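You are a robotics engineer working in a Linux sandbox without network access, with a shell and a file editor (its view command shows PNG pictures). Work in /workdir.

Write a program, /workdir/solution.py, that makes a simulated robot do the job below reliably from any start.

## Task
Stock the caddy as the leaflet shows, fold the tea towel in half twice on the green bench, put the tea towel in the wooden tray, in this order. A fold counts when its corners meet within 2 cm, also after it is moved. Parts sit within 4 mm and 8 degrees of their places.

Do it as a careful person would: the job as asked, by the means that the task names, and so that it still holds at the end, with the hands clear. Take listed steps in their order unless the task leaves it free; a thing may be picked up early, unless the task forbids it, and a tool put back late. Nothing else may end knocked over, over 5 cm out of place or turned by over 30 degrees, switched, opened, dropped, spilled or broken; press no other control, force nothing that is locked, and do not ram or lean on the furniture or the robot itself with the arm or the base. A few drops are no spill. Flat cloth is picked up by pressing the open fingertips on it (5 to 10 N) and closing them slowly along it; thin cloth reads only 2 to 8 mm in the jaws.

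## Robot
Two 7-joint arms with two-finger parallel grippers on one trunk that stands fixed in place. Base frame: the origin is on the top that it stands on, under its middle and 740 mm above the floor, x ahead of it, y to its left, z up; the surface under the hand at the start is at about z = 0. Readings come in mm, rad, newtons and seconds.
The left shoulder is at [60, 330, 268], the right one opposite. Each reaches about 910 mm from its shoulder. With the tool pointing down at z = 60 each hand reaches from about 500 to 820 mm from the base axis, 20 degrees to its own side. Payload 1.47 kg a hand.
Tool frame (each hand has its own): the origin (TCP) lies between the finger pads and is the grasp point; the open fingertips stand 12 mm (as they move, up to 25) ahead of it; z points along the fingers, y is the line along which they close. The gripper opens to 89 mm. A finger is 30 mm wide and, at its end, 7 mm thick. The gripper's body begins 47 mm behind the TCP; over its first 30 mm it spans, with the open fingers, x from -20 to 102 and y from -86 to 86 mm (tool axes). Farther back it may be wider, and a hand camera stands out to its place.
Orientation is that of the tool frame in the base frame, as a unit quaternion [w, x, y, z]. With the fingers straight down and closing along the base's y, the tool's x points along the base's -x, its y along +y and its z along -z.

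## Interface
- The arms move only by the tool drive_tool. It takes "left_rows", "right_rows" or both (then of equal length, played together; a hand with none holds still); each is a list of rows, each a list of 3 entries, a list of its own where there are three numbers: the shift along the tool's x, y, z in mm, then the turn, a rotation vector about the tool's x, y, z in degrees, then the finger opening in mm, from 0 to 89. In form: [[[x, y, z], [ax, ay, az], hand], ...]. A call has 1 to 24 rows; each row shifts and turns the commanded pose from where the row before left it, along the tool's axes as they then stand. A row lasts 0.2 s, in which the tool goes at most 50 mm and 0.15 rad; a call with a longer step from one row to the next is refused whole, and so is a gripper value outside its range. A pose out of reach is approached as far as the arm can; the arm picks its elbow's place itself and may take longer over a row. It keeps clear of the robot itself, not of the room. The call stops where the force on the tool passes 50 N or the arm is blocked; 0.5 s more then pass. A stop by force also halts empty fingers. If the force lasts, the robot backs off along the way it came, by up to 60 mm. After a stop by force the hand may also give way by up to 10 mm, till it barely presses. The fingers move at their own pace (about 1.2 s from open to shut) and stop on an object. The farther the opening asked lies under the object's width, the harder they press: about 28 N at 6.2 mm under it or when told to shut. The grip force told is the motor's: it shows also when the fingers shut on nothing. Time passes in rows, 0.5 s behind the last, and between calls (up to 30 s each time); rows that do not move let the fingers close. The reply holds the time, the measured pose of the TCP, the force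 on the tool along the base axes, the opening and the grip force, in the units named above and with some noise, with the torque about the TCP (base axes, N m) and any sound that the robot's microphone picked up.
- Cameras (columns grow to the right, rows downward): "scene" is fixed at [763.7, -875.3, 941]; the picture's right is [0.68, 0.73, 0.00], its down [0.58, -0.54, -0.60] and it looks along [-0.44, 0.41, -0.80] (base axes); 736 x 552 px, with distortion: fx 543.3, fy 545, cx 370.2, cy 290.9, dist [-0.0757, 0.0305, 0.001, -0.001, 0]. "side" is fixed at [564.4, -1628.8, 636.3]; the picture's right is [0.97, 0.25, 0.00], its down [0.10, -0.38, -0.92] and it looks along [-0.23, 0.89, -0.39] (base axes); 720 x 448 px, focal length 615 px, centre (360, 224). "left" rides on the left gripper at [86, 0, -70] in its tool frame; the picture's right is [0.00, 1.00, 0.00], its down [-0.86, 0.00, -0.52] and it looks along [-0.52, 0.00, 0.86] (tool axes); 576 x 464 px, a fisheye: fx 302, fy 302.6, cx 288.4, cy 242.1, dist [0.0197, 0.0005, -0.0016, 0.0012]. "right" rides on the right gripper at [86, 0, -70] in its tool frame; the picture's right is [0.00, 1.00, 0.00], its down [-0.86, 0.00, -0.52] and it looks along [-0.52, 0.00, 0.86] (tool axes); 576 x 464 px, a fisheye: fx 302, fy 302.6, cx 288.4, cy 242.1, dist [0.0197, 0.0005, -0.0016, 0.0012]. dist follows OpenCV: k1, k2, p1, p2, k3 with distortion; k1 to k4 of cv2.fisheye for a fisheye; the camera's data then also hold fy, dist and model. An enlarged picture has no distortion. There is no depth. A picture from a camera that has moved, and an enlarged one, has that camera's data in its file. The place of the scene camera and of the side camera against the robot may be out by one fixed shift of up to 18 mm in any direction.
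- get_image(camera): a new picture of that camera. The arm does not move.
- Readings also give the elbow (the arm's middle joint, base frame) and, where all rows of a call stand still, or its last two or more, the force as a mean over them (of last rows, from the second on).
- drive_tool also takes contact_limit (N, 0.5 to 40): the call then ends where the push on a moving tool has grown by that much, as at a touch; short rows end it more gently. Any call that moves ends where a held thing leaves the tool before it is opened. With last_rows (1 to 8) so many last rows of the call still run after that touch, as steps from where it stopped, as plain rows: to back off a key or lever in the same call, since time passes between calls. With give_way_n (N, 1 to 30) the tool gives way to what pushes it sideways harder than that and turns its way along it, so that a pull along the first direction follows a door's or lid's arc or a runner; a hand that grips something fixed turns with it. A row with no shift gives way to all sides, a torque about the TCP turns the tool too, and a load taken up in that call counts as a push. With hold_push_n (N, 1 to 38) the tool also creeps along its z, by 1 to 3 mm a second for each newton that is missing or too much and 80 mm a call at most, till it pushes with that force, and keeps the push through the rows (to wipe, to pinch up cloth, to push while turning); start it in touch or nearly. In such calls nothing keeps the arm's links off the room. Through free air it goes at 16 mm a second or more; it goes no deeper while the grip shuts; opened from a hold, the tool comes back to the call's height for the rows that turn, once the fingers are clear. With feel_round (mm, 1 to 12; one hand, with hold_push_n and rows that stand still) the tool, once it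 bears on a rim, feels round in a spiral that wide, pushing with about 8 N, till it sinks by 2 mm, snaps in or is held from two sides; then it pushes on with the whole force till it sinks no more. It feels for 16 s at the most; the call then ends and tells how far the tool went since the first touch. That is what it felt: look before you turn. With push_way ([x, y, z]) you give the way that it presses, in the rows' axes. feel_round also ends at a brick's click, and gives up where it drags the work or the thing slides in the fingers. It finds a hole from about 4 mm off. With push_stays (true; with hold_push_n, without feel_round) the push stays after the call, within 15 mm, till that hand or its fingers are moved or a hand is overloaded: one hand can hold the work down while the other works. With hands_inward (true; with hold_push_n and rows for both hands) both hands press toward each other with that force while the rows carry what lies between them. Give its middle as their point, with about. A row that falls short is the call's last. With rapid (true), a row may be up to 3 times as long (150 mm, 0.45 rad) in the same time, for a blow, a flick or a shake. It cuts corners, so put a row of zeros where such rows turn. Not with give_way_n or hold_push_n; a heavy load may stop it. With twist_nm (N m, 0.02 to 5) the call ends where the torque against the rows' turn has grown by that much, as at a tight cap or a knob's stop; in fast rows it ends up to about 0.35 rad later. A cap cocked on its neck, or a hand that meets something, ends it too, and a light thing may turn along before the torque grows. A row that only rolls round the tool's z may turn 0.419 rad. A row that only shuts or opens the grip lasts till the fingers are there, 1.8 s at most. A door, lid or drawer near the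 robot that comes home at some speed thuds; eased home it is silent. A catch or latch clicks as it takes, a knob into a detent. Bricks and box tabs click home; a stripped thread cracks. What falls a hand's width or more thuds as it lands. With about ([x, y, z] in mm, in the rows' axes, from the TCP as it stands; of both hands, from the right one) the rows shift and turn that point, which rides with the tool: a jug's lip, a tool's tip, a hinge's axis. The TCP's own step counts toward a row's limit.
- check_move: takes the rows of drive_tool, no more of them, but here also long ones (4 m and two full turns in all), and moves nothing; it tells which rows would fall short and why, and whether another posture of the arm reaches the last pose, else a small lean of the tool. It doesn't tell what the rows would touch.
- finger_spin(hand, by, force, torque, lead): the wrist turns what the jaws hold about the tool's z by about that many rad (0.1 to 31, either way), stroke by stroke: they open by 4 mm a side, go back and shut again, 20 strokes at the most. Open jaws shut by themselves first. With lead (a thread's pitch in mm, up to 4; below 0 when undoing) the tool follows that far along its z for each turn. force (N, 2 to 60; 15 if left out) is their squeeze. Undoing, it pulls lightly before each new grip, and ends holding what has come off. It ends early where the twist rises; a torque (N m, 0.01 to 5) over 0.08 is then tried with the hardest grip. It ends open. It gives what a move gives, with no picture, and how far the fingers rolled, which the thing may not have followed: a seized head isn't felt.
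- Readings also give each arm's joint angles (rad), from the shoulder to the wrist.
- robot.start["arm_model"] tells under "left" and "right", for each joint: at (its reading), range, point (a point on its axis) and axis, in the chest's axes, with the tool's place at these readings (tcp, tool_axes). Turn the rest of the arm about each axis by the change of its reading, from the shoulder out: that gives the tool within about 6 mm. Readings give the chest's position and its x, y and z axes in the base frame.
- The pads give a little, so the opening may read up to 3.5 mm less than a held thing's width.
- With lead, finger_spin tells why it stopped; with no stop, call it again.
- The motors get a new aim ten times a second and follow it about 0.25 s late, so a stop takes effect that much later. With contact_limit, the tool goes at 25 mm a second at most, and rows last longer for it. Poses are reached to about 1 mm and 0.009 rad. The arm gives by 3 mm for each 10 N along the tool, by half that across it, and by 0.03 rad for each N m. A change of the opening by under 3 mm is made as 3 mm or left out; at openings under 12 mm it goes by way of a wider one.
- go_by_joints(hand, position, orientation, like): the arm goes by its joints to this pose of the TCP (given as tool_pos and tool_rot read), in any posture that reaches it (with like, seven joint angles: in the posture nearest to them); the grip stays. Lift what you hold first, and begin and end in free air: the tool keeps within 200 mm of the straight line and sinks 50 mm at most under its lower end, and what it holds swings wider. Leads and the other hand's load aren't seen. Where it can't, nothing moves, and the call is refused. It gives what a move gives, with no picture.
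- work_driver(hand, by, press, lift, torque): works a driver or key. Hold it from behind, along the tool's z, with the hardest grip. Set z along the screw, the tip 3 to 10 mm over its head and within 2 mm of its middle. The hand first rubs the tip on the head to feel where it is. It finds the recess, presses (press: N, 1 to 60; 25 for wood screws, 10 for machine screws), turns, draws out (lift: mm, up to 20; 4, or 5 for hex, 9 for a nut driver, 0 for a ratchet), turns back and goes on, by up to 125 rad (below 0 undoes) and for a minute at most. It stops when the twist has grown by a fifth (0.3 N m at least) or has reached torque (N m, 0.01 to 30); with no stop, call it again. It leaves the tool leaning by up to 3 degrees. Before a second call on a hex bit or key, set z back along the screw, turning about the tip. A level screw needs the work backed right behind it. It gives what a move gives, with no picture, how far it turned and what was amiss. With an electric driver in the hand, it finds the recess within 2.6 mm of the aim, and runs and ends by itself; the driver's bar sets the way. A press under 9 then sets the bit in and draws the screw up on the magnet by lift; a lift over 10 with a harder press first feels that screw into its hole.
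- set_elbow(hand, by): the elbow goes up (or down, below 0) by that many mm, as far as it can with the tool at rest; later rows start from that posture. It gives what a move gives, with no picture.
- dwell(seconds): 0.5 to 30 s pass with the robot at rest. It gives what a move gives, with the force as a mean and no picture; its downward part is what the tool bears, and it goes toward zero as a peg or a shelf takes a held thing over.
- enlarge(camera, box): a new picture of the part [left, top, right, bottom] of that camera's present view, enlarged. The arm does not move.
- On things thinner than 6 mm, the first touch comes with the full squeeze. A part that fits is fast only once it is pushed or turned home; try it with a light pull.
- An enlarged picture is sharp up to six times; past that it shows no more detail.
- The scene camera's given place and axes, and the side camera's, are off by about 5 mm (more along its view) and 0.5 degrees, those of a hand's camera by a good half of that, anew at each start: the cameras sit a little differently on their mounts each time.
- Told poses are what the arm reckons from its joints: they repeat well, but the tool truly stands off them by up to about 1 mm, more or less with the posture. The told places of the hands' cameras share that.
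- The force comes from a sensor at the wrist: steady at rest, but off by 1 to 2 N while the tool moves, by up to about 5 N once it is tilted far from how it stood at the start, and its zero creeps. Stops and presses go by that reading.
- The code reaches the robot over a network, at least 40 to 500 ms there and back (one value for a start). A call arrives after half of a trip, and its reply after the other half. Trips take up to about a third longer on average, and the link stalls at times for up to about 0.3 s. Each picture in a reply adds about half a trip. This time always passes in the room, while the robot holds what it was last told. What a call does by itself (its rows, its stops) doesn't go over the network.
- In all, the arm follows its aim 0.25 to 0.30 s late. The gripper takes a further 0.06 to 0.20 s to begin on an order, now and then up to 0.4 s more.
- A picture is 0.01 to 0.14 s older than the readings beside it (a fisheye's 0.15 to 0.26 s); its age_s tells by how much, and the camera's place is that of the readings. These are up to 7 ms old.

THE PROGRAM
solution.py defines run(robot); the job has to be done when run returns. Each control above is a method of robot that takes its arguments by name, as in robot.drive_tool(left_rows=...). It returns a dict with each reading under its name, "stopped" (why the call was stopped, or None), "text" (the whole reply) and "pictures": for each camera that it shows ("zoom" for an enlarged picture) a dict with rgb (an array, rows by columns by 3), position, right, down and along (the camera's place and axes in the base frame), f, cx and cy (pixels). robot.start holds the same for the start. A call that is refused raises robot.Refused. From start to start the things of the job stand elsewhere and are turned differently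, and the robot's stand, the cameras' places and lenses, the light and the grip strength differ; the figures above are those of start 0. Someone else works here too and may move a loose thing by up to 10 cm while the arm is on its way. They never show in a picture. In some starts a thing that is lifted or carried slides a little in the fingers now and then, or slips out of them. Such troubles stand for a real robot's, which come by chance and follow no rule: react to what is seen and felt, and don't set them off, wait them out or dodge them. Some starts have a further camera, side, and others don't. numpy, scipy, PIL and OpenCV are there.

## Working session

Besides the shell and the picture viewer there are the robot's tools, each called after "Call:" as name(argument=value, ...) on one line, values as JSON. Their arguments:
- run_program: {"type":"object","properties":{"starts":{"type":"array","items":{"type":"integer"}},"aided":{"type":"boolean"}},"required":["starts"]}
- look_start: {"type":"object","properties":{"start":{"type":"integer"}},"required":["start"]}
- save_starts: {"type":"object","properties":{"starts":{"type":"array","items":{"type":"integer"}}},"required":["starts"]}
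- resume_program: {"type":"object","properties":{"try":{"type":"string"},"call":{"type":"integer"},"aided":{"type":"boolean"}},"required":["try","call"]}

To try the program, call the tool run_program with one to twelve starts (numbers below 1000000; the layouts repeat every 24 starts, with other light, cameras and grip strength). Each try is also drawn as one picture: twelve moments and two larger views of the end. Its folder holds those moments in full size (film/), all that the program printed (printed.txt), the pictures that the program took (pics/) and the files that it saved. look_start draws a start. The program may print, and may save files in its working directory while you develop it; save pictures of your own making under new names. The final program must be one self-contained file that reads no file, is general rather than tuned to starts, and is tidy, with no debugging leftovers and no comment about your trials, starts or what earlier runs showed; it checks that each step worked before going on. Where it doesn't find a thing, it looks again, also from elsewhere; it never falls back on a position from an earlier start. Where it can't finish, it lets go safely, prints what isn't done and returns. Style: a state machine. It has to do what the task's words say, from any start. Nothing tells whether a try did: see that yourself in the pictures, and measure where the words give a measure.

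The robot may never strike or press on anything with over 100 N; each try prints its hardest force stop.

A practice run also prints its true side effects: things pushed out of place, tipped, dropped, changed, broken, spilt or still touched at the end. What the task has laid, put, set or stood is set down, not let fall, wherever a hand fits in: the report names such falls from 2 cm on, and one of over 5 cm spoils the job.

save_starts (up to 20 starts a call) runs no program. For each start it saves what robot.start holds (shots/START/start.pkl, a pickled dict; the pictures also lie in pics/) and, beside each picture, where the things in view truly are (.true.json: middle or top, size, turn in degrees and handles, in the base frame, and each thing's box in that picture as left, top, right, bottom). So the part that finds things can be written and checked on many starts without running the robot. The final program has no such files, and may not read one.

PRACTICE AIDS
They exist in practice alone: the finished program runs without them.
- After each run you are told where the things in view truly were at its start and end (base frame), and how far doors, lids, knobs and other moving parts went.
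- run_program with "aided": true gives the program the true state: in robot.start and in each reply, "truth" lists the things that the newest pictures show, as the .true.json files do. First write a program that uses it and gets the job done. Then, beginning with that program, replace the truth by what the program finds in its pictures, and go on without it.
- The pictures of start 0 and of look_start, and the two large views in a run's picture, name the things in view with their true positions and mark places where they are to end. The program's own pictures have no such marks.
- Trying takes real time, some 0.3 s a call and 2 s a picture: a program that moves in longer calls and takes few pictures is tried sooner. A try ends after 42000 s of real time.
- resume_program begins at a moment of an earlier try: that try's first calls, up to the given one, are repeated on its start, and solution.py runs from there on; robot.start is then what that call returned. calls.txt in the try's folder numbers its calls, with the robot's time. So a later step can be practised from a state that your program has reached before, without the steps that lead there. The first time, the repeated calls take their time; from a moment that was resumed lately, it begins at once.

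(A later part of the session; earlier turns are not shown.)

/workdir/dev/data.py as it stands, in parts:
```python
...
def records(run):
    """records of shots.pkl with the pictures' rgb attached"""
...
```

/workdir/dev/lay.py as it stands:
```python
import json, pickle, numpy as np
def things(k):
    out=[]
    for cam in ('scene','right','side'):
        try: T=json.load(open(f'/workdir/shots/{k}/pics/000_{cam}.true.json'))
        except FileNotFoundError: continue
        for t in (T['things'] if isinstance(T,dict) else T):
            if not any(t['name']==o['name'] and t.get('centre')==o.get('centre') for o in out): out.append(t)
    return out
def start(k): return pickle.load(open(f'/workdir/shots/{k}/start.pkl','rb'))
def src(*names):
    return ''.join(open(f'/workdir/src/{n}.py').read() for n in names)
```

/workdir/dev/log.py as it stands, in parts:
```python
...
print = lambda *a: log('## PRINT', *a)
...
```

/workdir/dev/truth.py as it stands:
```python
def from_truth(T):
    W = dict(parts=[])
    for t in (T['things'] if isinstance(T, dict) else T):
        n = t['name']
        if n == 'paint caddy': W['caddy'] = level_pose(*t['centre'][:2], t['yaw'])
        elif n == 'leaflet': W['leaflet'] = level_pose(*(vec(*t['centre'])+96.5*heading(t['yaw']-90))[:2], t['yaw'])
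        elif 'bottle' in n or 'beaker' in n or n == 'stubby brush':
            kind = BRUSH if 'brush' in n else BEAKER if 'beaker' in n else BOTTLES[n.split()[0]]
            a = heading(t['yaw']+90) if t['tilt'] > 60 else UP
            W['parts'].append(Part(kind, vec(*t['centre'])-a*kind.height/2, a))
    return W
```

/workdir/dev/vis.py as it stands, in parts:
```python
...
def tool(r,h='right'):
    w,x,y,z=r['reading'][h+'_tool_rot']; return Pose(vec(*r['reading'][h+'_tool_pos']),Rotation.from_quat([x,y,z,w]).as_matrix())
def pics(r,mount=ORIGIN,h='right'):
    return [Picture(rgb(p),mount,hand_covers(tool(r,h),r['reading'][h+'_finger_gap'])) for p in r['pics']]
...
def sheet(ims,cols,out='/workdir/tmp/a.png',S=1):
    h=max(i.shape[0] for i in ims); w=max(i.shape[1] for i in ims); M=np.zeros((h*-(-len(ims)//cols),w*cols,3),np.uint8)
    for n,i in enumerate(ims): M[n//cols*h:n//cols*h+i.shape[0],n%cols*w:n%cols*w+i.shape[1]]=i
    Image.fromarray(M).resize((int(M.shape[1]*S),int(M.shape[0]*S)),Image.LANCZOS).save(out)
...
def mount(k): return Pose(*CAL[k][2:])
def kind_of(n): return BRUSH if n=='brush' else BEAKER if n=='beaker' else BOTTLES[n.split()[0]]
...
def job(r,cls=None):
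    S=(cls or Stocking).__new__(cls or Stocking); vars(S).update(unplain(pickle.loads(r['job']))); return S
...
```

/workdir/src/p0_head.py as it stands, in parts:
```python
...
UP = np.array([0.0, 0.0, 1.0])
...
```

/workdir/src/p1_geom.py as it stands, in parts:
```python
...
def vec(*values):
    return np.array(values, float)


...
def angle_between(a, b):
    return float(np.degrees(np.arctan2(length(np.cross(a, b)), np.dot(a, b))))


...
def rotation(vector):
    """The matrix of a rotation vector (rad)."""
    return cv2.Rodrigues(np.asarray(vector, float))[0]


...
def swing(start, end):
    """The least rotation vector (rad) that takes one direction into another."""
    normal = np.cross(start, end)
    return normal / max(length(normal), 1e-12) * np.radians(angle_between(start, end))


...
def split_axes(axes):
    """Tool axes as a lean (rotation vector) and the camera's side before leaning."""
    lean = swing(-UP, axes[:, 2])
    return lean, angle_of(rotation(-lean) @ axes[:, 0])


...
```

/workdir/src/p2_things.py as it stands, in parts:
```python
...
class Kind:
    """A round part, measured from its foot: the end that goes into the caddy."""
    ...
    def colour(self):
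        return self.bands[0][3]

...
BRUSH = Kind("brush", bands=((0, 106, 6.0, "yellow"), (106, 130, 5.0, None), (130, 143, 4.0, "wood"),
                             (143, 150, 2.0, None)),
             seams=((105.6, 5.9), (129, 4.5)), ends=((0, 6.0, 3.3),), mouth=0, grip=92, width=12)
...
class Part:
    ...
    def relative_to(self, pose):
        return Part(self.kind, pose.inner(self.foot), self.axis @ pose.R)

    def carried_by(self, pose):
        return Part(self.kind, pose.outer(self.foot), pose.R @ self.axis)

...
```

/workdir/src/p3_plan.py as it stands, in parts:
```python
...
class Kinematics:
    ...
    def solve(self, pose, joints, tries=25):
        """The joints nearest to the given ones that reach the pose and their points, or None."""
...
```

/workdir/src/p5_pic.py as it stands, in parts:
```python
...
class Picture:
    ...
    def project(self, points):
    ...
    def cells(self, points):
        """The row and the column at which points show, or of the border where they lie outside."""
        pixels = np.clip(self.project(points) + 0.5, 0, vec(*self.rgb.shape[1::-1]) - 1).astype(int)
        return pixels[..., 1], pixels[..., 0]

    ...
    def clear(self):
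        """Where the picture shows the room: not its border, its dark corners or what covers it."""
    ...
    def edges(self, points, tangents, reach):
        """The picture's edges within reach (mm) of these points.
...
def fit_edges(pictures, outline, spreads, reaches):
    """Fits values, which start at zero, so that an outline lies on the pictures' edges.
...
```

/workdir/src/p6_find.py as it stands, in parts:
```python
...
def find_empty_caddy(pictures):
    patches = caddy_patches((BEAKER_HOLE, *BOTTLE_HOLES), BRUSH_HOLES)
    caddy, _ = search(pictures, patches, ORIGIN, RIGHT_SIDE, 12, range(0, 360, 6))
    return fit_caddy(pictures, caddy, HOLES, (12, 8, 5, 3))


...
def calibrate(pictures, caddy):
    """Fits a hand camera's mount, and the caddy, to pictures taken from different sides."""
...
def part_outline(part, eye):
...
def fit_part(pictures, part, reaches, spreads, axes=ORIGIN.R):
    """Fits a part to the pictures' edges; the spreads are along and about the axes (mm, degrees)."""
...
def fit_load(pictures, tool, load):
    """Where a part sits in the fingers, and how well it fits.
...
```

View /workdir/tmp/a.png

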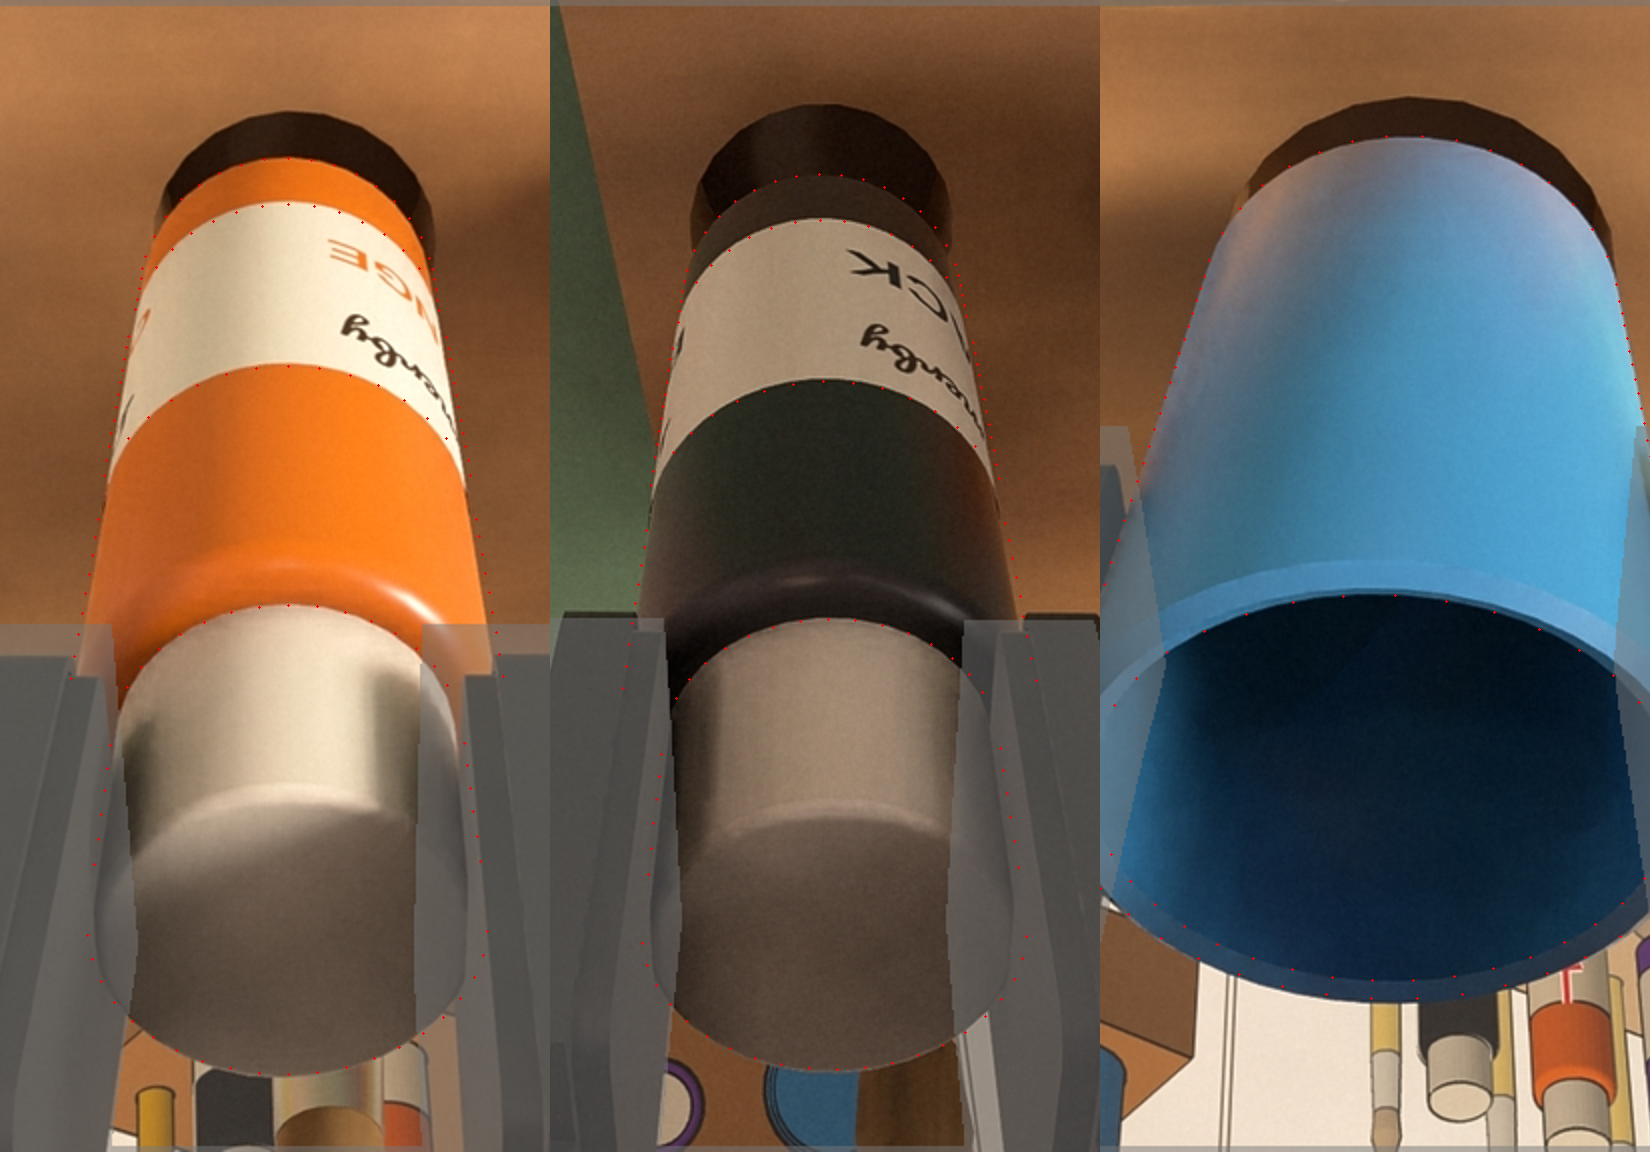

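```bash
cd /workdir && cat > tmp/v14.py <<'E'
exec(open('/workdir/dev/vis.py').read())
D=[]
for k,run in sorted(RUNS.items()):
    R=records(run); seen=set()
    for r in R:
        if r['tag']=='held' and 'brush' not in r['kind'] and r['kind'] not in seen and r['laxis'][2]<-.99:
            seen.add(r['kind']); D.append((k,Part(kind_of(r['kind']),r['lfoot'],r['laxis']),pics(r,mount(k)),tool(r)))
for run in sorted(glob.glob('runs/020_*')):
    R=records(run); V=pics(R[0])[:1]+pics(R[1])[:1]+pics(R[2])[:1]; c,m,f=calibrate(V,find_empty_caddy(V)[0])
    for r in R:
        if r['tag']=='pick' and job(r).load.kind is not BRUSH: D.append((int(run.split('start')[1]),job(r).load,pics(r,m),tool(r)))
def bk(col,d):
    rb,rl,a,b,c,rc,rr,rt=d
    return Kind('b',bands=((0,a,rb,col),(a,b,rl,'white'),(b,c-4,rb,col),(c,100,rc,'white')),seams=((a,rl),(b,rl),(c,rc)),ends=((0,rb,rr),(100,rc,rt)),mouth=0,grip=84,width=25)
def kk(col,d):
    r,rr,m,rt=d
    return Kind('k',bands=((0,70,r,'blue'),),seams=(),ends=((0,r,rr),(70,r,rt)),mouth=m,grip=40,width=50)
for name,mk,d0,sp in (('bottle',bk,vec(16.4,16.5,16.4,52.5,81,12.5,2.5,.8),vec(.3,.3,1,1,1,.4,1,.7)),('beaker',kk,vec(25,2,22,.5),vec(.3,1,.4,.5))):
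  for it in range(2):
    A=[]
    for k,load,P,T in D:
        if name not in load.kind.name: continue
        p0,_=fit_load(P,T,load); p0=Part(load.kind,p0.foot,load.axis).carried_by(T)
        def moved(v):
            ax=rotation(T.R@np.radians([v[3],0,0]))@p0.axis; kd=mk(load.kind.colour,d0+v[4:]); 
            return Part(kd,p0.middle+T.R@v[:3]-ax*kd.height/2,ax)
        def out(v,pic):
            o=part_outline(moved(v),pic.camera.p); n=len(part_outline(moved(0*v),pic.camera.p)[0]); return o if len(o[0])==n else part_outline(moved(0*v),pic.camera.p)
        v,s=fit_edges(P[-1:],out,np.r_[4,4,4,2,sp],(3,2,1,.7,.5))
        A.append(np.r_[d0+v[4:],s,moved(v).relative_to(T).foot-load.foot])
        if it and name=='bottle' and k in (1,3,9,4): print(k,load.kind.name[:6],A[-1])
    A=np.array(A); d0=np.median(A,0)[:len(d0)]; print(name,len(A),np.median(A,0),'\n   ',1.48*np.median(np.abs(A-np.median(A,0)),0))
E
python3 tmp/v14.py
```

```text
bottle 37 [16.33 16.5  15.71 52.09 81.21 12.5   2.78  0.8   0.8  -0.47  0.52  2.21] 
    [0.1  0.07 0.19 0.51 0.47 0.13 0.41 0.   0.12 0.98 0.8  2.81]
1 purple [16.29 16.49 15.5  52.49 81.29 12.62  2.66  0.8   0.84  0.07  0.97  4.06]
1 orange [16.41 16.58 15.54 52.48 81.03 12.22  2.91  0.8   0.8  -2.23  1.37  6.68]
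1 black  [16.41 16.67 15.78 51.47 80.86 12.8   3.48  0.8   0.84  1.27  0.92  0.59]
4 purple [16.46 16.68 15.71 51.89 80.81 12.31  3.09  0.8   0.82  1.47  2.   -0.64]
4 orange [16.22 16.39 15.34 52.01 81.94 12.41  2.62  0.8   0.76  0.3   0.8   1.32]
4 black  [16.19 16.46 15.45 51.93 81.86 12.51  2.67  0.8   0.87  0.76  1.23  2.65]
9 purple [16.33 16.45 15.71 52.04 80.86 12.84  2.78  0.74  0.95  0.11  2.31 57.93]
1 purple [16.34 16.54 15.4  52.87 81.55 12.18  2.29  0.8   0.83 -1.11 -0.99  5.92]
1 orange [15.98 16.48 15.76 51.8  81.58 12.49  2.29  0.63  0.56  1.21 -1.35  2.29]
1 black  [16.19 16.48 15.53 51.64 80.98 12.69  2.67  0.72  0.99  2.26  0.17 -0.44]
3 purple [16.44 16.61 15.67 51.48 80.99 12.75  3.41  0.8   0.86  0.04  0.29 -5.15]
3 orange [16.38 16.35 15.13 51.97 81.65 12.46  2.96  0.8   0.46 -0.7  -1.07 -1.44]
3 black  [16.24 16.51 15.47 51.86 81.69 12.54  2.82  0.8   0.88 -0.42  0.8  -2.32]
9 purple [16.33 16.3  15.01 51.82 81.41 12.53  3.08  0.65  0.57 -2.27  0.08 -0.23]
9 orange [16.33 16.5  15.71 52.09 81.21 12.5   2.78  0.8   0.65 -0.47  1.58 -2.28]
9 black  [16.06 16.28 15.21 51.75 81.34 12.51  2.48  0.48  0.57  0.3   0.28 -3.37]
bottle 37 [16.32 16.49 15.47 51.86 81.42 12.52  2.78  0.8   0.83 -0.34  0.53  1.97] 
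    [0.11 0.09 0.16 0.22 0.51 0.1  0.26 0.   0.09 0.95 0.75 3.09]
beaker 14 [25.09  2.15 21.97 -0.07  0.96 -0.76  1.1   0.02] 
    [0.01 0.13 0.09 0.11 0.02 1.29 0.8  0.58]
beaker 14 [25.1   2.12 21.98 -0.14  0.97 -0.8   1.1   0.06] 
    [0.01 0.13 0.09 0.1  0.02 1.28 0.8  0.58]
```

```bash
cd /workdir && cat > tmp/v15.py <<'E'
src=open('/workdir/tmp/v14.py').read().split('for name,mk')[0]; exec(src)
ims=[]; d0=vec(16.32,16.49,15.5,51.9,81.4,12.5,2.8,.8)
for k,load,P,T in D[-12:]:
    if 'bottle' not in load.kind.name: continue
    kd=bk(load.kind.colour,d0); l=Part(kd,load.foot,load.axis)
    p,s=fit_part(P[-1:],l.carried_by(T),(5,4,3,2,1,.7),(4,4,4,2,.01,2),T.R); Z=P[-1]
    pts,tan,fac=part_outline(p,Z.camera.p); use=fac&Z.clear[Z.cells(pts)]; px,n,found=Z.edges(pts[use],tan[use],1.0); q=Z.project(pts[use])
    im=Image.fromarray(Z.data['rgb']); d=ImageDraw.Draw(im)
    for a,b,f in zip(q,px,found):
        if f: d.line([tuple(a),tuple(a+8*(b-a))],fill='cyan')
        d.ellipse([*(a-1),*(a+1)],fill='red' if f else 'yellow')
    ims.append(np.array(im)[:,130:450]); print(k,load.kind.name,'%.2f'%s,p.relative_to(T).foot-load.foot,np.degrees(swing(load.axis,p.relative_to(T).axis)))
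sheet(ims,5)
E
python3 tmp/v15.py
```

```text
1 purple bottle 0.77 [-0.35 -0.94  3.83] [1.35 0.01 0.01]
1 orange bottle 0.80 [-0.48 -1.64  5.63] [1.77 0.04 0.03]
1 black bottle 0.85 [ 2.28  0.17 -0.61] [ 0.92 -0.01  0.  ]
3 purple bottle 0.86 [ 0.57  0.3  -6.25] [ 0. -0.  0.]
3 orange bottle 0.87 [-0.17 -1.17 -2.58] [ 1.46 -0.    0.02]
3 black bottle 0.86 [-0.39  0.81 -2.51] [0.47 0.   0.  ]
9 purple bottle 0.87 [-1.96 -0.07 -1.  ] [ 1.02 -0.01 -0.  ]
9 orange bottle 0.85 [-0.68  1.53 -1.64] [-0.31  0.   -0.  ]
9 black bottle 0.85 [-0.46  0.13 -2.04] [0.87 0.   0.  ]
```

View /workdir/tmp/a.png

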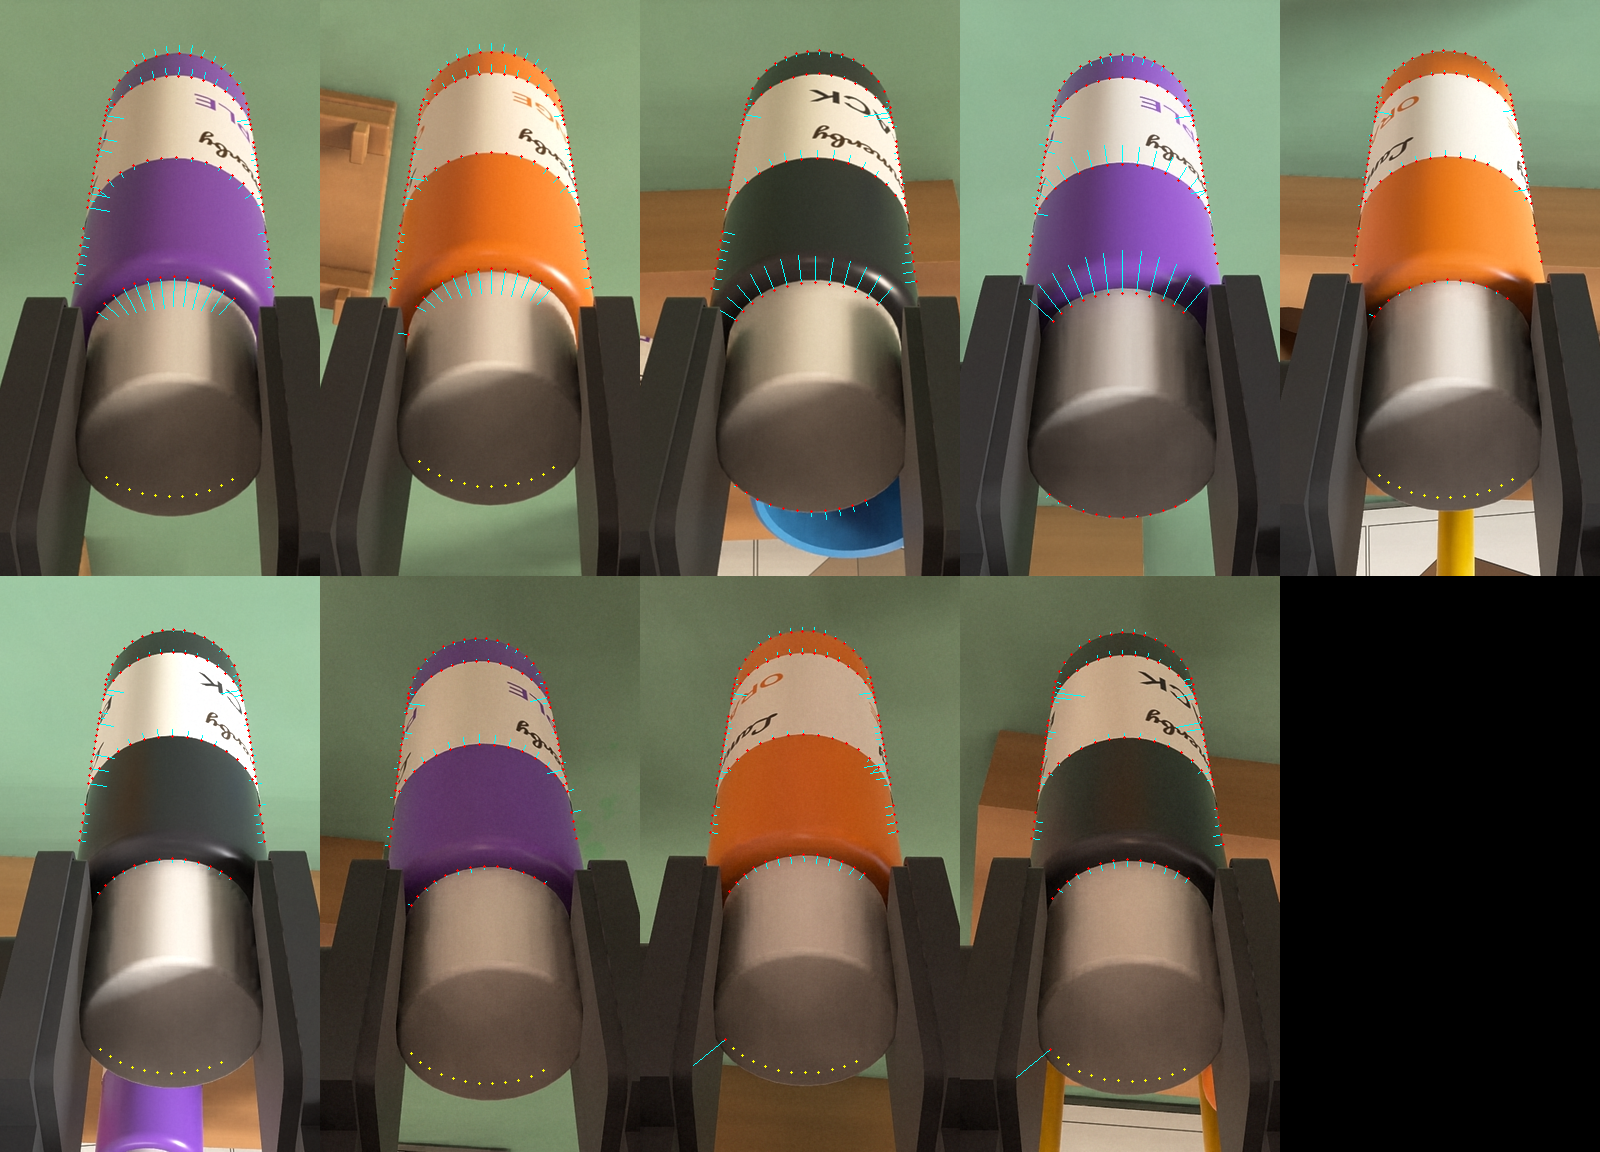

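```bash
cd /workdir && cat > tmp/v16.py <<'E'
exec(open('/workdir/dev/vis.py').read())
def bk(col,d):
    rb,rl,a,b,c,rc,rr,rt=d
    return Kind('b',bands=((0,a,rb,col),(a,b,rl,'white'),(b,c-4,rb,col),(c,100,rc,'white')),seams=((a,rl),(b,rl),(c,rc)),ends=((0,rb,rr),(100,rc,rt)),mouth=0,grip=84,width=25)
d0=vec(16.32,16.49,15.5,51.9,81.4,12.5,2.8,.8)
for run in sorted(glob.glob('runs/020_*')):
    R=records(run); V=pics(R[0])[:1]+pics(R[1])[:1]+pics(R[2])[:1]; c,m,f=calibrate(V,find_empty_caddy(V)[0])
    for r in R:
        if r['tag'] in('approach','pick','line_up') and 'bottle' in job(r).part.kind.name:
            S=job(r); P=pics(r,m); T=tool(r); t=[t for t in r['truth'] if S.part.kind.colour in t['name']][0]
            p0=Part(bk(S.part.kind.colour,d0),vec(*t['centre'])-50*UP,UP)
            p,s=fit_part(P[-1:],p0,(6,5,4,3,2,1.5,1,.7),(4,4,4,2,2,2),T.R)
            tilt=np.degrees(swing(UP,p.axis))
            print(run[-2:],r['tag'][:4],S.part.kind.colour[:3],'yaw',t['yaw'],'tilt',t['tilt'],'| %.2f'%s,p.middle-t['centre'],'tool',(tilt@T.R)[:2],'own',(tilt@rotation(np.radians(t['yaw'])*UP))[:2],'toolside %.0f lean %.1f'%(split_axes(T.R)[1],angle_between(T.R[:,2],-UP)))
E
python3 tmp/v16.py
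```

```text
t1 appr pur yaw -157.0 tilt 0 | 0.97 [ 2.02 -0.82  5.38] tool [ 0.07 -0.69] own [-0.34 -0.61] toolside -0 lean 0.5
t1 pick pur yaw -157.0 tilt 1 | 0.85 [-1.77 -0.74 -2.89] tool [1.28 0.39] own [-1.03  0.86] toolside -0 lean 0.4
t1 line pur yaw -158.0 tilt 0 | 0.87 [-0.83 -1.32 -2.97] tool [-0.1   0.12] own [0.14 0.07] toolside -0 lean 0.9
t1 appr ora yaw -160.0 tilt 0 | 0.96 [ 1.55 -1.25  5.15] tool [ 0.07 -0.71] own [-0.31 -0.65] toolside 0 lean 0.7
t1 pick ora yaw -160.0 tilt 2 | 0.88 [-1.02 -1.57 -3.27] tool [1.73 0.46] own [-1.47  1.02] toolside 0 lean 0.9
t1 line ora yaw -160.0 tilt 1 | 0.88 [-0.94 -1.3  -2.61] tool [ 0.1 -0.3] own [-0.19 -0.24] toolside -0 lean 1.6
t1 line ora yaw -160.0 tilt 0 | 0.89 [-1.18 -1.53 -3.22] tool [ 0.15 -0.03] own [-0.15  0.02] toolside -0 lean 1.7
t1 line ora yaw -160.0 tilt 1 | 0.88 [-1.33 -1.28 -3.41] tool [-0.22 -0.24] own [ 0.12 -0.3 ] toolside -0 lean 2.1
t1 appr bla yaw -140.0 tilt 0 | 0.68 [ 2.29 -1.51  8.23] tool [ 0.41 -3.35] own [-2.48 -2.29] toolside -0 lean 0.2
t1 pick bla yaw -141.0 tilt 1 | 0.91 [ 1.92 -1.5   3.15] tool [ 0.48 -0.68] own [-0.8  -0.22] toolside -0 lean 0.5
t1 line bla yaw -140.0 tilt 1 | 0.87 [ 2.35 -0.97  3.7 ] tool [ 0.05 -0.46] own [-0.33 -0.32] toolside 0 lean 0.9
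t3 appr pur yaw -157.0 tilt 0 | 0.95 [ 2.87 -0.78  4.41] tool [ 0.07 -0.86] own [-0.4  -0.76] toolside 0 lean 0.3
t3 pick pur yaw -157.0 tilt 0 | 0.96 [ 2.79 -0.48  2.8 ] tool [-0.04 -1.2 ] own [-0.44 -1.12] toolside -0 lean 0.5
t3 line pur yaw -156.0 tilt 1 | 0.98 [ 2.9  -0.59  2.77] tool [-0.05 -0.55] own [-0.18 -0.52] toolside 0 lean 0.9
t3 appr ora yaw 165.0 tilt 0 | 0.99 [ 3.02 -0.71  5.71] tool [-0.02 -0.89] own [ 0.25 -0.85] toolside 0 lean 0.5
t3 pick ora yaw 164.0 tilt 2 | 0.88 [-0.05 -0.18 -0.86] tool [ 1.38 -0.99] own [-1.07 -1.32] toolside -0 lean 0.4
t3 line ora yaw 165.0 tilt 0 | 0.77 [ 1.68 -0.87  1.95] tool [-0.33 -0.71] own [ 0.51 -0.6 ] toolside 0 lean 1.4
t3 appr bla yaw -164.0 tilt 0 | 0.90 [ 2.22 -0.83  5.09] tool [ 0.08 -0.9 ] own [-0.33 -0.84] toolside -0 lean 0.5
t3 pick bla yaw -164.0 tilt 1 | 0.86 [-0.62 -0.66 -2.06] tool [ 0.66 -0.41] own [-0.75 -0.21] toolside -0 lean 0.5
t3 line bla yaw -118.0 tilt 1 | 0.65 [2.01 0.73 2.4 ] tool [ 0.03 -1.84] own [-0.56 -1.75] toolside 45 lean 0.5
t9 appr pur yaw -164.0 tilt 0 | 0.96 [ 2.2  -0.19  5.09] tool [ 0.21 -0.74] own [-0.41 -0.65] toolside -0 lean 0.5
t9 pick pur yaw -164.0 tilt 1 | 0.87 [-0.95 -0.5  -2.68] tool [ 1.34 -0.45] own [-1.42 -0.06] toolside 0 lean 0.4
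t9 line pur yaw -164.0 tilt 0 | 0.87 [-1.07 -0.56 -1.92] tool [ 0.16 -0.27] own [-0.23 -0.22] toolside -0 lean 1.1
t9 appr ora yaw 160.0 tilt 0 | 0.98 [1.75 0.18 4.87] tool [ 0.22 -0.74] own [ 0.06 -0.77] toolside 0 lean 0.3
t9 pick ora yaw 160.0 tilt 1 | 0.85 [-1.5  -0.74 -1.53] tool [-0.14  0.24] own [0.06 0.27] toolside -0 lean 0.2
t9 line ora yaw 146.0 tilt 1 | 0.87 [-1.57 -0.41 -1.87] tool [-0.04  0.34] own [-0.08  0.33] toolside -15 lean 0.2
t9 appr bla yaw -154.0 tilt 0 | 0.86 [ 1.35 -0.77  5.36] tool [ 0.23 -0.85] own [-0.58 -0.67] toolside -0 lean 0.1
t9 pick bla yaw -153.0 tilt 1 | 0.85 [-1.47 -0.35 -2.75] tool [0.99 0.05] own [-0.87  0.48] toolside 0 lean 0.3
t9 line bla yaw -169.0 tilt 0 | 0.82 [-1.34 -0.39 -2.6 ] tool [-0.15 -0.35] own [-0.02 -0.38] toolside -15 lean 0.8
```

```bash
cd /workdir && cat > tmp/v17.py <<'E'
exec(open('/workdir/dev/vis.py').read())
def bk(col,d):
    rb,rl,a,b,c,rc,rr,top,ru=d
    return Kind('b',bands=((0,a,rb,col),(a,b,rl,'white'),(b,c-4,ru,col),(c,100,rc,'white')),seams=((a,rl),(b,rl),(c,rc)),ends=((0,rb,rr),(top,rc,.8)),mouth=0,grip=84,width=25)
D=[]
def add(r,m,col,name):
    t=[t for t in r['truth'] if col in t['name']]
    if t and t[0]['tilt']<4: D.append([col,vec(*t[0]['centre']),pics(r,m)[-1],tool(r),np.zeros(5),name])
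for k,run in sorted(RUNS.items()):
    seen=set()
    for r in records(run):
        if isinstance(r['truth'],dict): r['truth']=r['truth']['things']
        if 'bottle' in r.get('kind','') and (r['tag'],r['kind']) not in seen and len(r['pics'])>1 and r['tag']=='held': seen.add((r['tag'],r['kind'])); add(r,mount(k),r['kind'].split()[0],(k,r['tag']))
for run in sorted(glob.glob('runs/020_*')):
    R=records(run); V=pics(R[0])[:1]+pics(R[1])[:1]+pics(R[2])[:1]; c,m,f=calibrate(V,find_empty_caddy(V)[0])
    for r in R:
        if r['tag'] in('approach','pick','line_up') and 'bottle' in job(r).part.kind.name: add(r,m,job(r).part.kind.colour,(run[-1],r['tag']))
d=vec(16.5,16.7,16.4,52.5,82,12.9,3,101,16.5); sp=vec(3,3,1.5,2,1.5)
from dataclasses import replace
def part(e,v,d):
    ax=rotation(e[3].R@np.radians([v[3],v[4],0]))@UP; return Part(bk(e[0],d),e[1]+v[:3]-50*ax,ax)
import builtins
for it,reach in enumerate((5,4,3,3,2,2,2,1.5,1.5,1,1,1,.7,.7)):
    H=np.eye(len(d))*1e-2+(1e9*np.eye(len(d)) if it<3 else 0); g=np.zeros(len(d)); keep=[]
    for e in D:
        Z=e[2]; v=e[4]; pts,tan,fac=part_outline(part(e,v,d),Z.camera.p); use=np.flatnonzero(fac&Z.clear[Z.cells(pts)]); px,n,found=Z.edges(pts[use],tan[use],reach)
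        sc=np.linalg.norm(pts[use]-Z.camera.p,axis=1)/Z.focal[0]
        def res(v,d):
            q=part_outline(part(e,v,d),Z.camera.p)[0]
            return ((Z.project(q[use])-px)*n).sum(1)*sc if len(q)==len(pts) else None
        r0=res(v,d); J=[]
        for x in np.eye(5+len(d))*1e-4:
            r1=res(v+x[:5],d+x[5:]); J.append((r1-r0)/1e-4 if r1 is not None else (r0-res(v-x[:5],d-x[5:]))/1e-4)
        J=np.array(J).T; s=max(.15,.3*reach); w=found*(1+(r0/s)**2/2)**-2/.3**2
        A=(J.T*w)@J; b=(J.T*w)@r0; A[:5,:5]+=np.diag(sp**-2); b[:5]+=v/sp**2; Ai=np.linalg.inv(A[:5,:5])
        H+=A[5:,5:]-A[5:,:5]@Ai@A[:5,5:]; g+=b[5:]-A[5:,:5]@Ai@b[:5]; keep.append((Ai,A,b,(found&(abs(r0)<.3)).mean()))
    dd=-np.linalg.solve(H,g); d=d+dd
    for e,(Ai,A,b,_) in zip(D,keep): e[4]=e[4]-Ai@(b[:5]+A[:5,5:]@dd)
    V=np.array([e[4] for e in D]); print(reach,d,'%.2f'%np.median([k[3] for k in keep]),np.median(V,0),V.std(0))
for e,k in list(zip(D,keep))[-29:]: print(e[5],e[0][:3],e[4],'%.2f'%k[3])
E
python3 tmp/v17.py
```

```text
5 [ 16.5  16.7  16.4  52.5  82.   12.9   3.  101.   16.5] 0.18 [-0.17 -0.64 -0.6   0.38 -0.26] [0.63 0.58 1.09 0.54 0.36]
4 [ 16.5  16.7  16.4  52.5  82.   12.9   3.  101.   16.5] 0.51 [ 0.2  -0.7  -0.61  0.21 -0.32] [0.66 0.77 0.87 0.58 0.37]
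3 [ 16.5  16.7  16.4  52.5  82.   12.9   3.  101.   16.5] 0.56 [ 0.22 -0.74 -0.6   0.16 -0.24] [0.7  0.83 0.88 0.57 0.38]
3 [ 16.44  16.65  11.87  50.04  80.8   12.72  -2.61 100.92  16.4 ] 0.59 [-0.75 -0.74 -0.42  0.15 -1.17] [0.87 0.89 1.29 0.53 0.35]
2 [ 16.47  16.7   11.1   49.24  80.1   12.76  -3.39 100.45  16.46] 0.94 [-1.04 -0.75 -0.35  0.13 -1.02] [0.87 0.91 1.22 0.51 0.33]
2 [ 16.47  16.7   11.06  49.17  80.    12.76  -3.42 100.39  16.47] 0.94 [-1.08 -0.75 -0.34  0.15 -0.98] [0.87 0.92 1.21 0.5  0.32]
2 [ 16.47  16.7   11.07  49.18  80.01  12.76  -3.39 100.4   16.47] 0.94 [-1.08 -0.75 -0.35  0.16 -0.94] [0.87 0.93 1.22 0.49 0.32]
1.5 [ 16.49  16.69  11.22  49.33  80.14  12.75  -3.15 100.5   16.45] 0.95 [-0.98 -0.74 -0.34  0.14 -0.98] [0.87 0.93 1.23 0.49 0.33]
1.5 [ 16.49  16.69  11.28  49.4   80.19  12.75  -3.05 100.53  16.44] 0.95 [-0.94 -0.74 -0.35  0.13 -0.99] [0.86 0.94 1.23 0.49 0.33]
1 [ 16.48  16.67  11.58  49.61  80.36  12.74  -2.6  100.64  16.42] 0.96 [-0.8  -0.75 -0.37  0.13 -0.98] [0.85 0.94 1.23 0.49 0.33]
1 [ 16.49  16.67  11.7   49.69  80.42  12.74  -2.41 100.68  16.41] 0.97 [-0.77 -0.75 -0.39  0.13 -0.97] [0.85 0.94 1.24 0.49 0.33]
1 [ 16.49  16.67  11.73  49.72  80.45  12.74  -2.35 100.7   16.41] 0.97 [-0.76 -0.75 -0.39  0.13 -0.97] [0.85 0.94 1.24 0.49 0.33]
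0.7 [ 16.48  16.65  11.93  49.79  80.49  12.75  -2.03 100.71  16.4 ] 0.98 [-0.74 -0.75 -0.39  0.13 -0.93] [0.83 0.94 1.22 0.49 0.33]
0.7 [ 16.47  16.64  12.01  49.82  80.51  12.75  -1.9  100.72  16.39] 0.98 [-0.73 -0.75 -0.39  0.14 -0.91] [0.83 0.94 1.22 0.5  0.33]
('1', 'approach') pur [ 0.28 -0.69  2.58  0.04 -0.97] 0.95
('1', 'pick') pur [-1.71 -0.79 -0.28  1.34 -0.64] 0.95
('1', 'line_up') pur [-0.99 -1.32 -0.82 -0.07 -0.82] 0.98
('1', 'approach') ora [ 0.03 -1.15  2.9   0.03 -1.04] 0.96
('1', 'pick') ora [-1.08 -1.64 -0.87  1.76 -0.48] 0.99
('1', 'line_up') ora [-1.06 -1.3  -0.37  0.11 -1.2 ] 0.98
('1', 'line_up') ora [-1.32 -1.54 -1.02  0.17 -0.95] 0.98
('1', 'line_up') ora [-1.44 -1.28 -1.14 -0.2  -1.17] 0.98
('1', 'approach') bla [ 0.83 -1.54  2.47  0.05 -0.97] 0.92
('1', 'pick') bla [-0.55 -1.4   0.57  0.6  -0.73] 0.89
('1', 'line_up') bla [-0.31 -0.86  0.76  0.1  -0.42] 0.86
('3', 'approach') pur [ 1.22 -0.74  2.08 -0.   -1.21] 0.95
('3', 'pick') pur [-0.16 -0.57 -0.12 -0.08 -1.01] 0.86
('3', 'line_up') pur [ 0.28 -0.77  0.32 -0.01 -0.49] 0.83
('3', 'approach') ora [ 1.2  -0.63  2.66  0.01 -1.21] 0.99
('3', 'pick') ora [-0.83 -0.22  0.07  1.4  -1.7 ] 0.99
('3', 'line_up') ora [-0.82 -1.1  -0.33 -0.18 -0.73] 1.00
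('3', 'approach') bla [ 0.31 -0.72  2.03  0.03 -1.17] 0.91
('3', 'pick') bla [-1.29 -0.68 -0.9   0.69 -1.19] 0.97
('3', 'line_up') bla [-0.2  -1.46 -0.67  0.07 -1.53] 0.98
('9', 'approach') pur [ 0.35 -0.25  1.85  0.19 -1.04] 0.99
('9', 'pick') pur [-1.36 -0.57 -1.08  1.34 -1.3 ] 0.98
('9', 'line_up') pur [-1.46 -0.58 -0.24  0.14 -1.13] 0.99
('9', 'approach') ora [ 0.03  0.12  1.89  0.2  -1.1 ] 0.99
('9', 'pick') ora [-1.83 -0.75  0.29 -0.14 -0.64] 0.97
('9', 'line_up') ora [-2.06 -0.3  -0.39 -0.01 -0.47] 0.99
('9', 'approach') bla [-0.73 -0.74  1.6   0.26 -1.03] 0.95
('9', 'pick') bla [-2.   -0.4  -1.35  1.   -0.75] 0.97
('9', 'line_up') bla [-1.66 -0.32 -0.82 -0.12 -1.23] 0.96
```

```bash
cd /workdir && sed -i "s/A\[:5,:5\]+=np.diag(sp\*\*-2); b\[:5\]+=v\/sp\*\*2/sp=vec(2,2,1,1.5,.02 if e[5][1]=='approach' else .3 if e[5][1]=='pick' else 1); A[:5,:5]+=np.diag(sp**-2); b[:5]+=v\/sp**2/; s/enumerate((5,4,3,3,2,2,2,1.5,1.5,1,1,1,.7,.7))/enumerate((5,4,3,3,3,2,2,2,2,1.5,1.5,1,1,1,1,1,.7,.7))/" tmp/v17.py && python3 tmp/v17.py | tail -n 36
```

```text
1 [ 16.23  16.51  13.53  49.5   79.74  12.84   0.49 100.04  16.4 ] 0.97 [-0.5  -0.75 -0.13  0.16  0.26] [0.71 0.94 0.81 0.5  0.32]
1 [ 16.23  16.5   13.58  49.54  79.79  12.84   0.59 100.06  16.39] 0.96 [-0.47 -0.76 -0.13  0.16  0.25] [0.71 0.94 0.81 0.5  0.32]
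1 [ 16.23  16.5   13.59  49.56  79.8   12.85   0.62 100.07  16.39] 0.96 [-0.46 -0.76 -0.13  0.16  0.25] [0.7  0.94 0.81 0.5  0.32]
1 [ 16.23  16.5   13.6   49.56  79.81  12.85   0.63 100.07  16.39] 0.96 [-0.45 -0.76 -0.13  0.17  0.24] [0.7  0.94 0.8  0.5  0.32]
1 [ 16.23  16.5   13.6   49.56  79.81  12.85   0.63 100.07  16.39] 0.96 [-0.45 -0.76 -0.13  0.17  0.25] [0.7  0.94 0.8  0.5  0.32]
0.7 [ 16.23  16.48  13.65  49.64  79.94  12.86   0.72 100.11  16.37] 0.98 [-0.35 -0.76 -0.12  0.17  0.19] [0.68 0.94 0.75 0.5  0.31]
0.7 [ 16.23  16.48  13.67  49.67  79.99  12.87   0.75 100.12  16.36] 0.97 [-0.31 -0.77 -0.11  0.18  0.17] [0.67 0.94 0.73 0.5  0.31]
('1', 'approach') pur [ 0.1  -0.69  1.57 -0.03 -0.  ] 0.87
('1', 'pick') pur [-1.23 -0.82  0.12  1.3   0.31] 0.98
('1', 'line_up') pur [-0.58 -1.34 -0.52 -0.09  0.21] 0.98
('1', 'approach') ora [-0.23 -1.12  1.66  0.02 -0.  ] 0.90
('1', 'pick') ora [-0.6  -1.67 -0.43  1.75  0.43] 0.98
('1', 'line_up') ora [-0.67 -1.32 -0.11  0.11 -0.19] 0.97
('1', 'line_up') ora [-0.91 -1.56 -0.71  0.18  0.06] 0.98
('1', 'line_up') ora [-1.02 -1.29 -0.82 -0.2  -0.16] 0.98
('1', 'approach') bla [ 0.68 -1.54  1.55 -0.02 -0.  ] 0.88
('1', 'pick') bla [-0.15 -1.45  0.85  0.59  0.27] 0.91
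('1', 'line_up') bla [ 0.   -0.88  0.9   0.09  0.65] 0.85
('3', 'approach') pur [ 0.71 -0.8   0.34  0.06 -0.  ] 0.81
('3', 'pick') pur [ 0.3  -0.62  0.24 -0.11  0.04] 0.87
('3', 'line_up') pur [ 0.66 -0.77  0.56 -0.03  0.59] 0.85
('3', 'approach') ora [ 0.78 -0.58  1.11  0.01 -0.  ] 0.86
('3', 'pick') ora [-0.48 -0.23  0.27  1.43 -0.53] 1.00
('3', 'line_up') ora [-0.39 -1.1  -0.01 -0.15  0.33] 0.98
('3', 'approach') bla [-0.06 -0.71  0.57  0.1  -0.  ] 0.83
('3', 'pick') bla [-0.83 -0.7  -0.55  0.71 -0.12] 0.97
('3', 'line_up') bla [ 0.14 -1.12 -0.29  0.06 -0.48] 0.97
('9', 'approach') pur [ 0.15 -0.28  0.8   0.19 -0.  ] 0.93
('9', 'pick') pur [-0.96 -0.57 -0.8   1.39 -0.23] 0.97
('9', 'line_up') pur [-1.04 -0.58  0.07  0.19 -0.09] 0.98
('9', 'approach') ora [-0.25  0.09  0.63  0.22 -0.  ] 0.96
('9', 'pick') ora [-1.36 -0.76  0.7  -0.1   0.33] 0.96
('9', 'line_up') ora [-1.66 -0.41 -0.08  0.02  0.56] 0.98
('9', 'approach') bla [-0.95 -0.67  0.53  0.35 -0.  ] 0.90
('9', 'pick') bla [-1.52 -0.4  -0.94  1.04  0.21] 0.98
('9', 'line_up') bla [-1.26 -0.44 -0.51 -0.06 -0.2 ] 0.96
```

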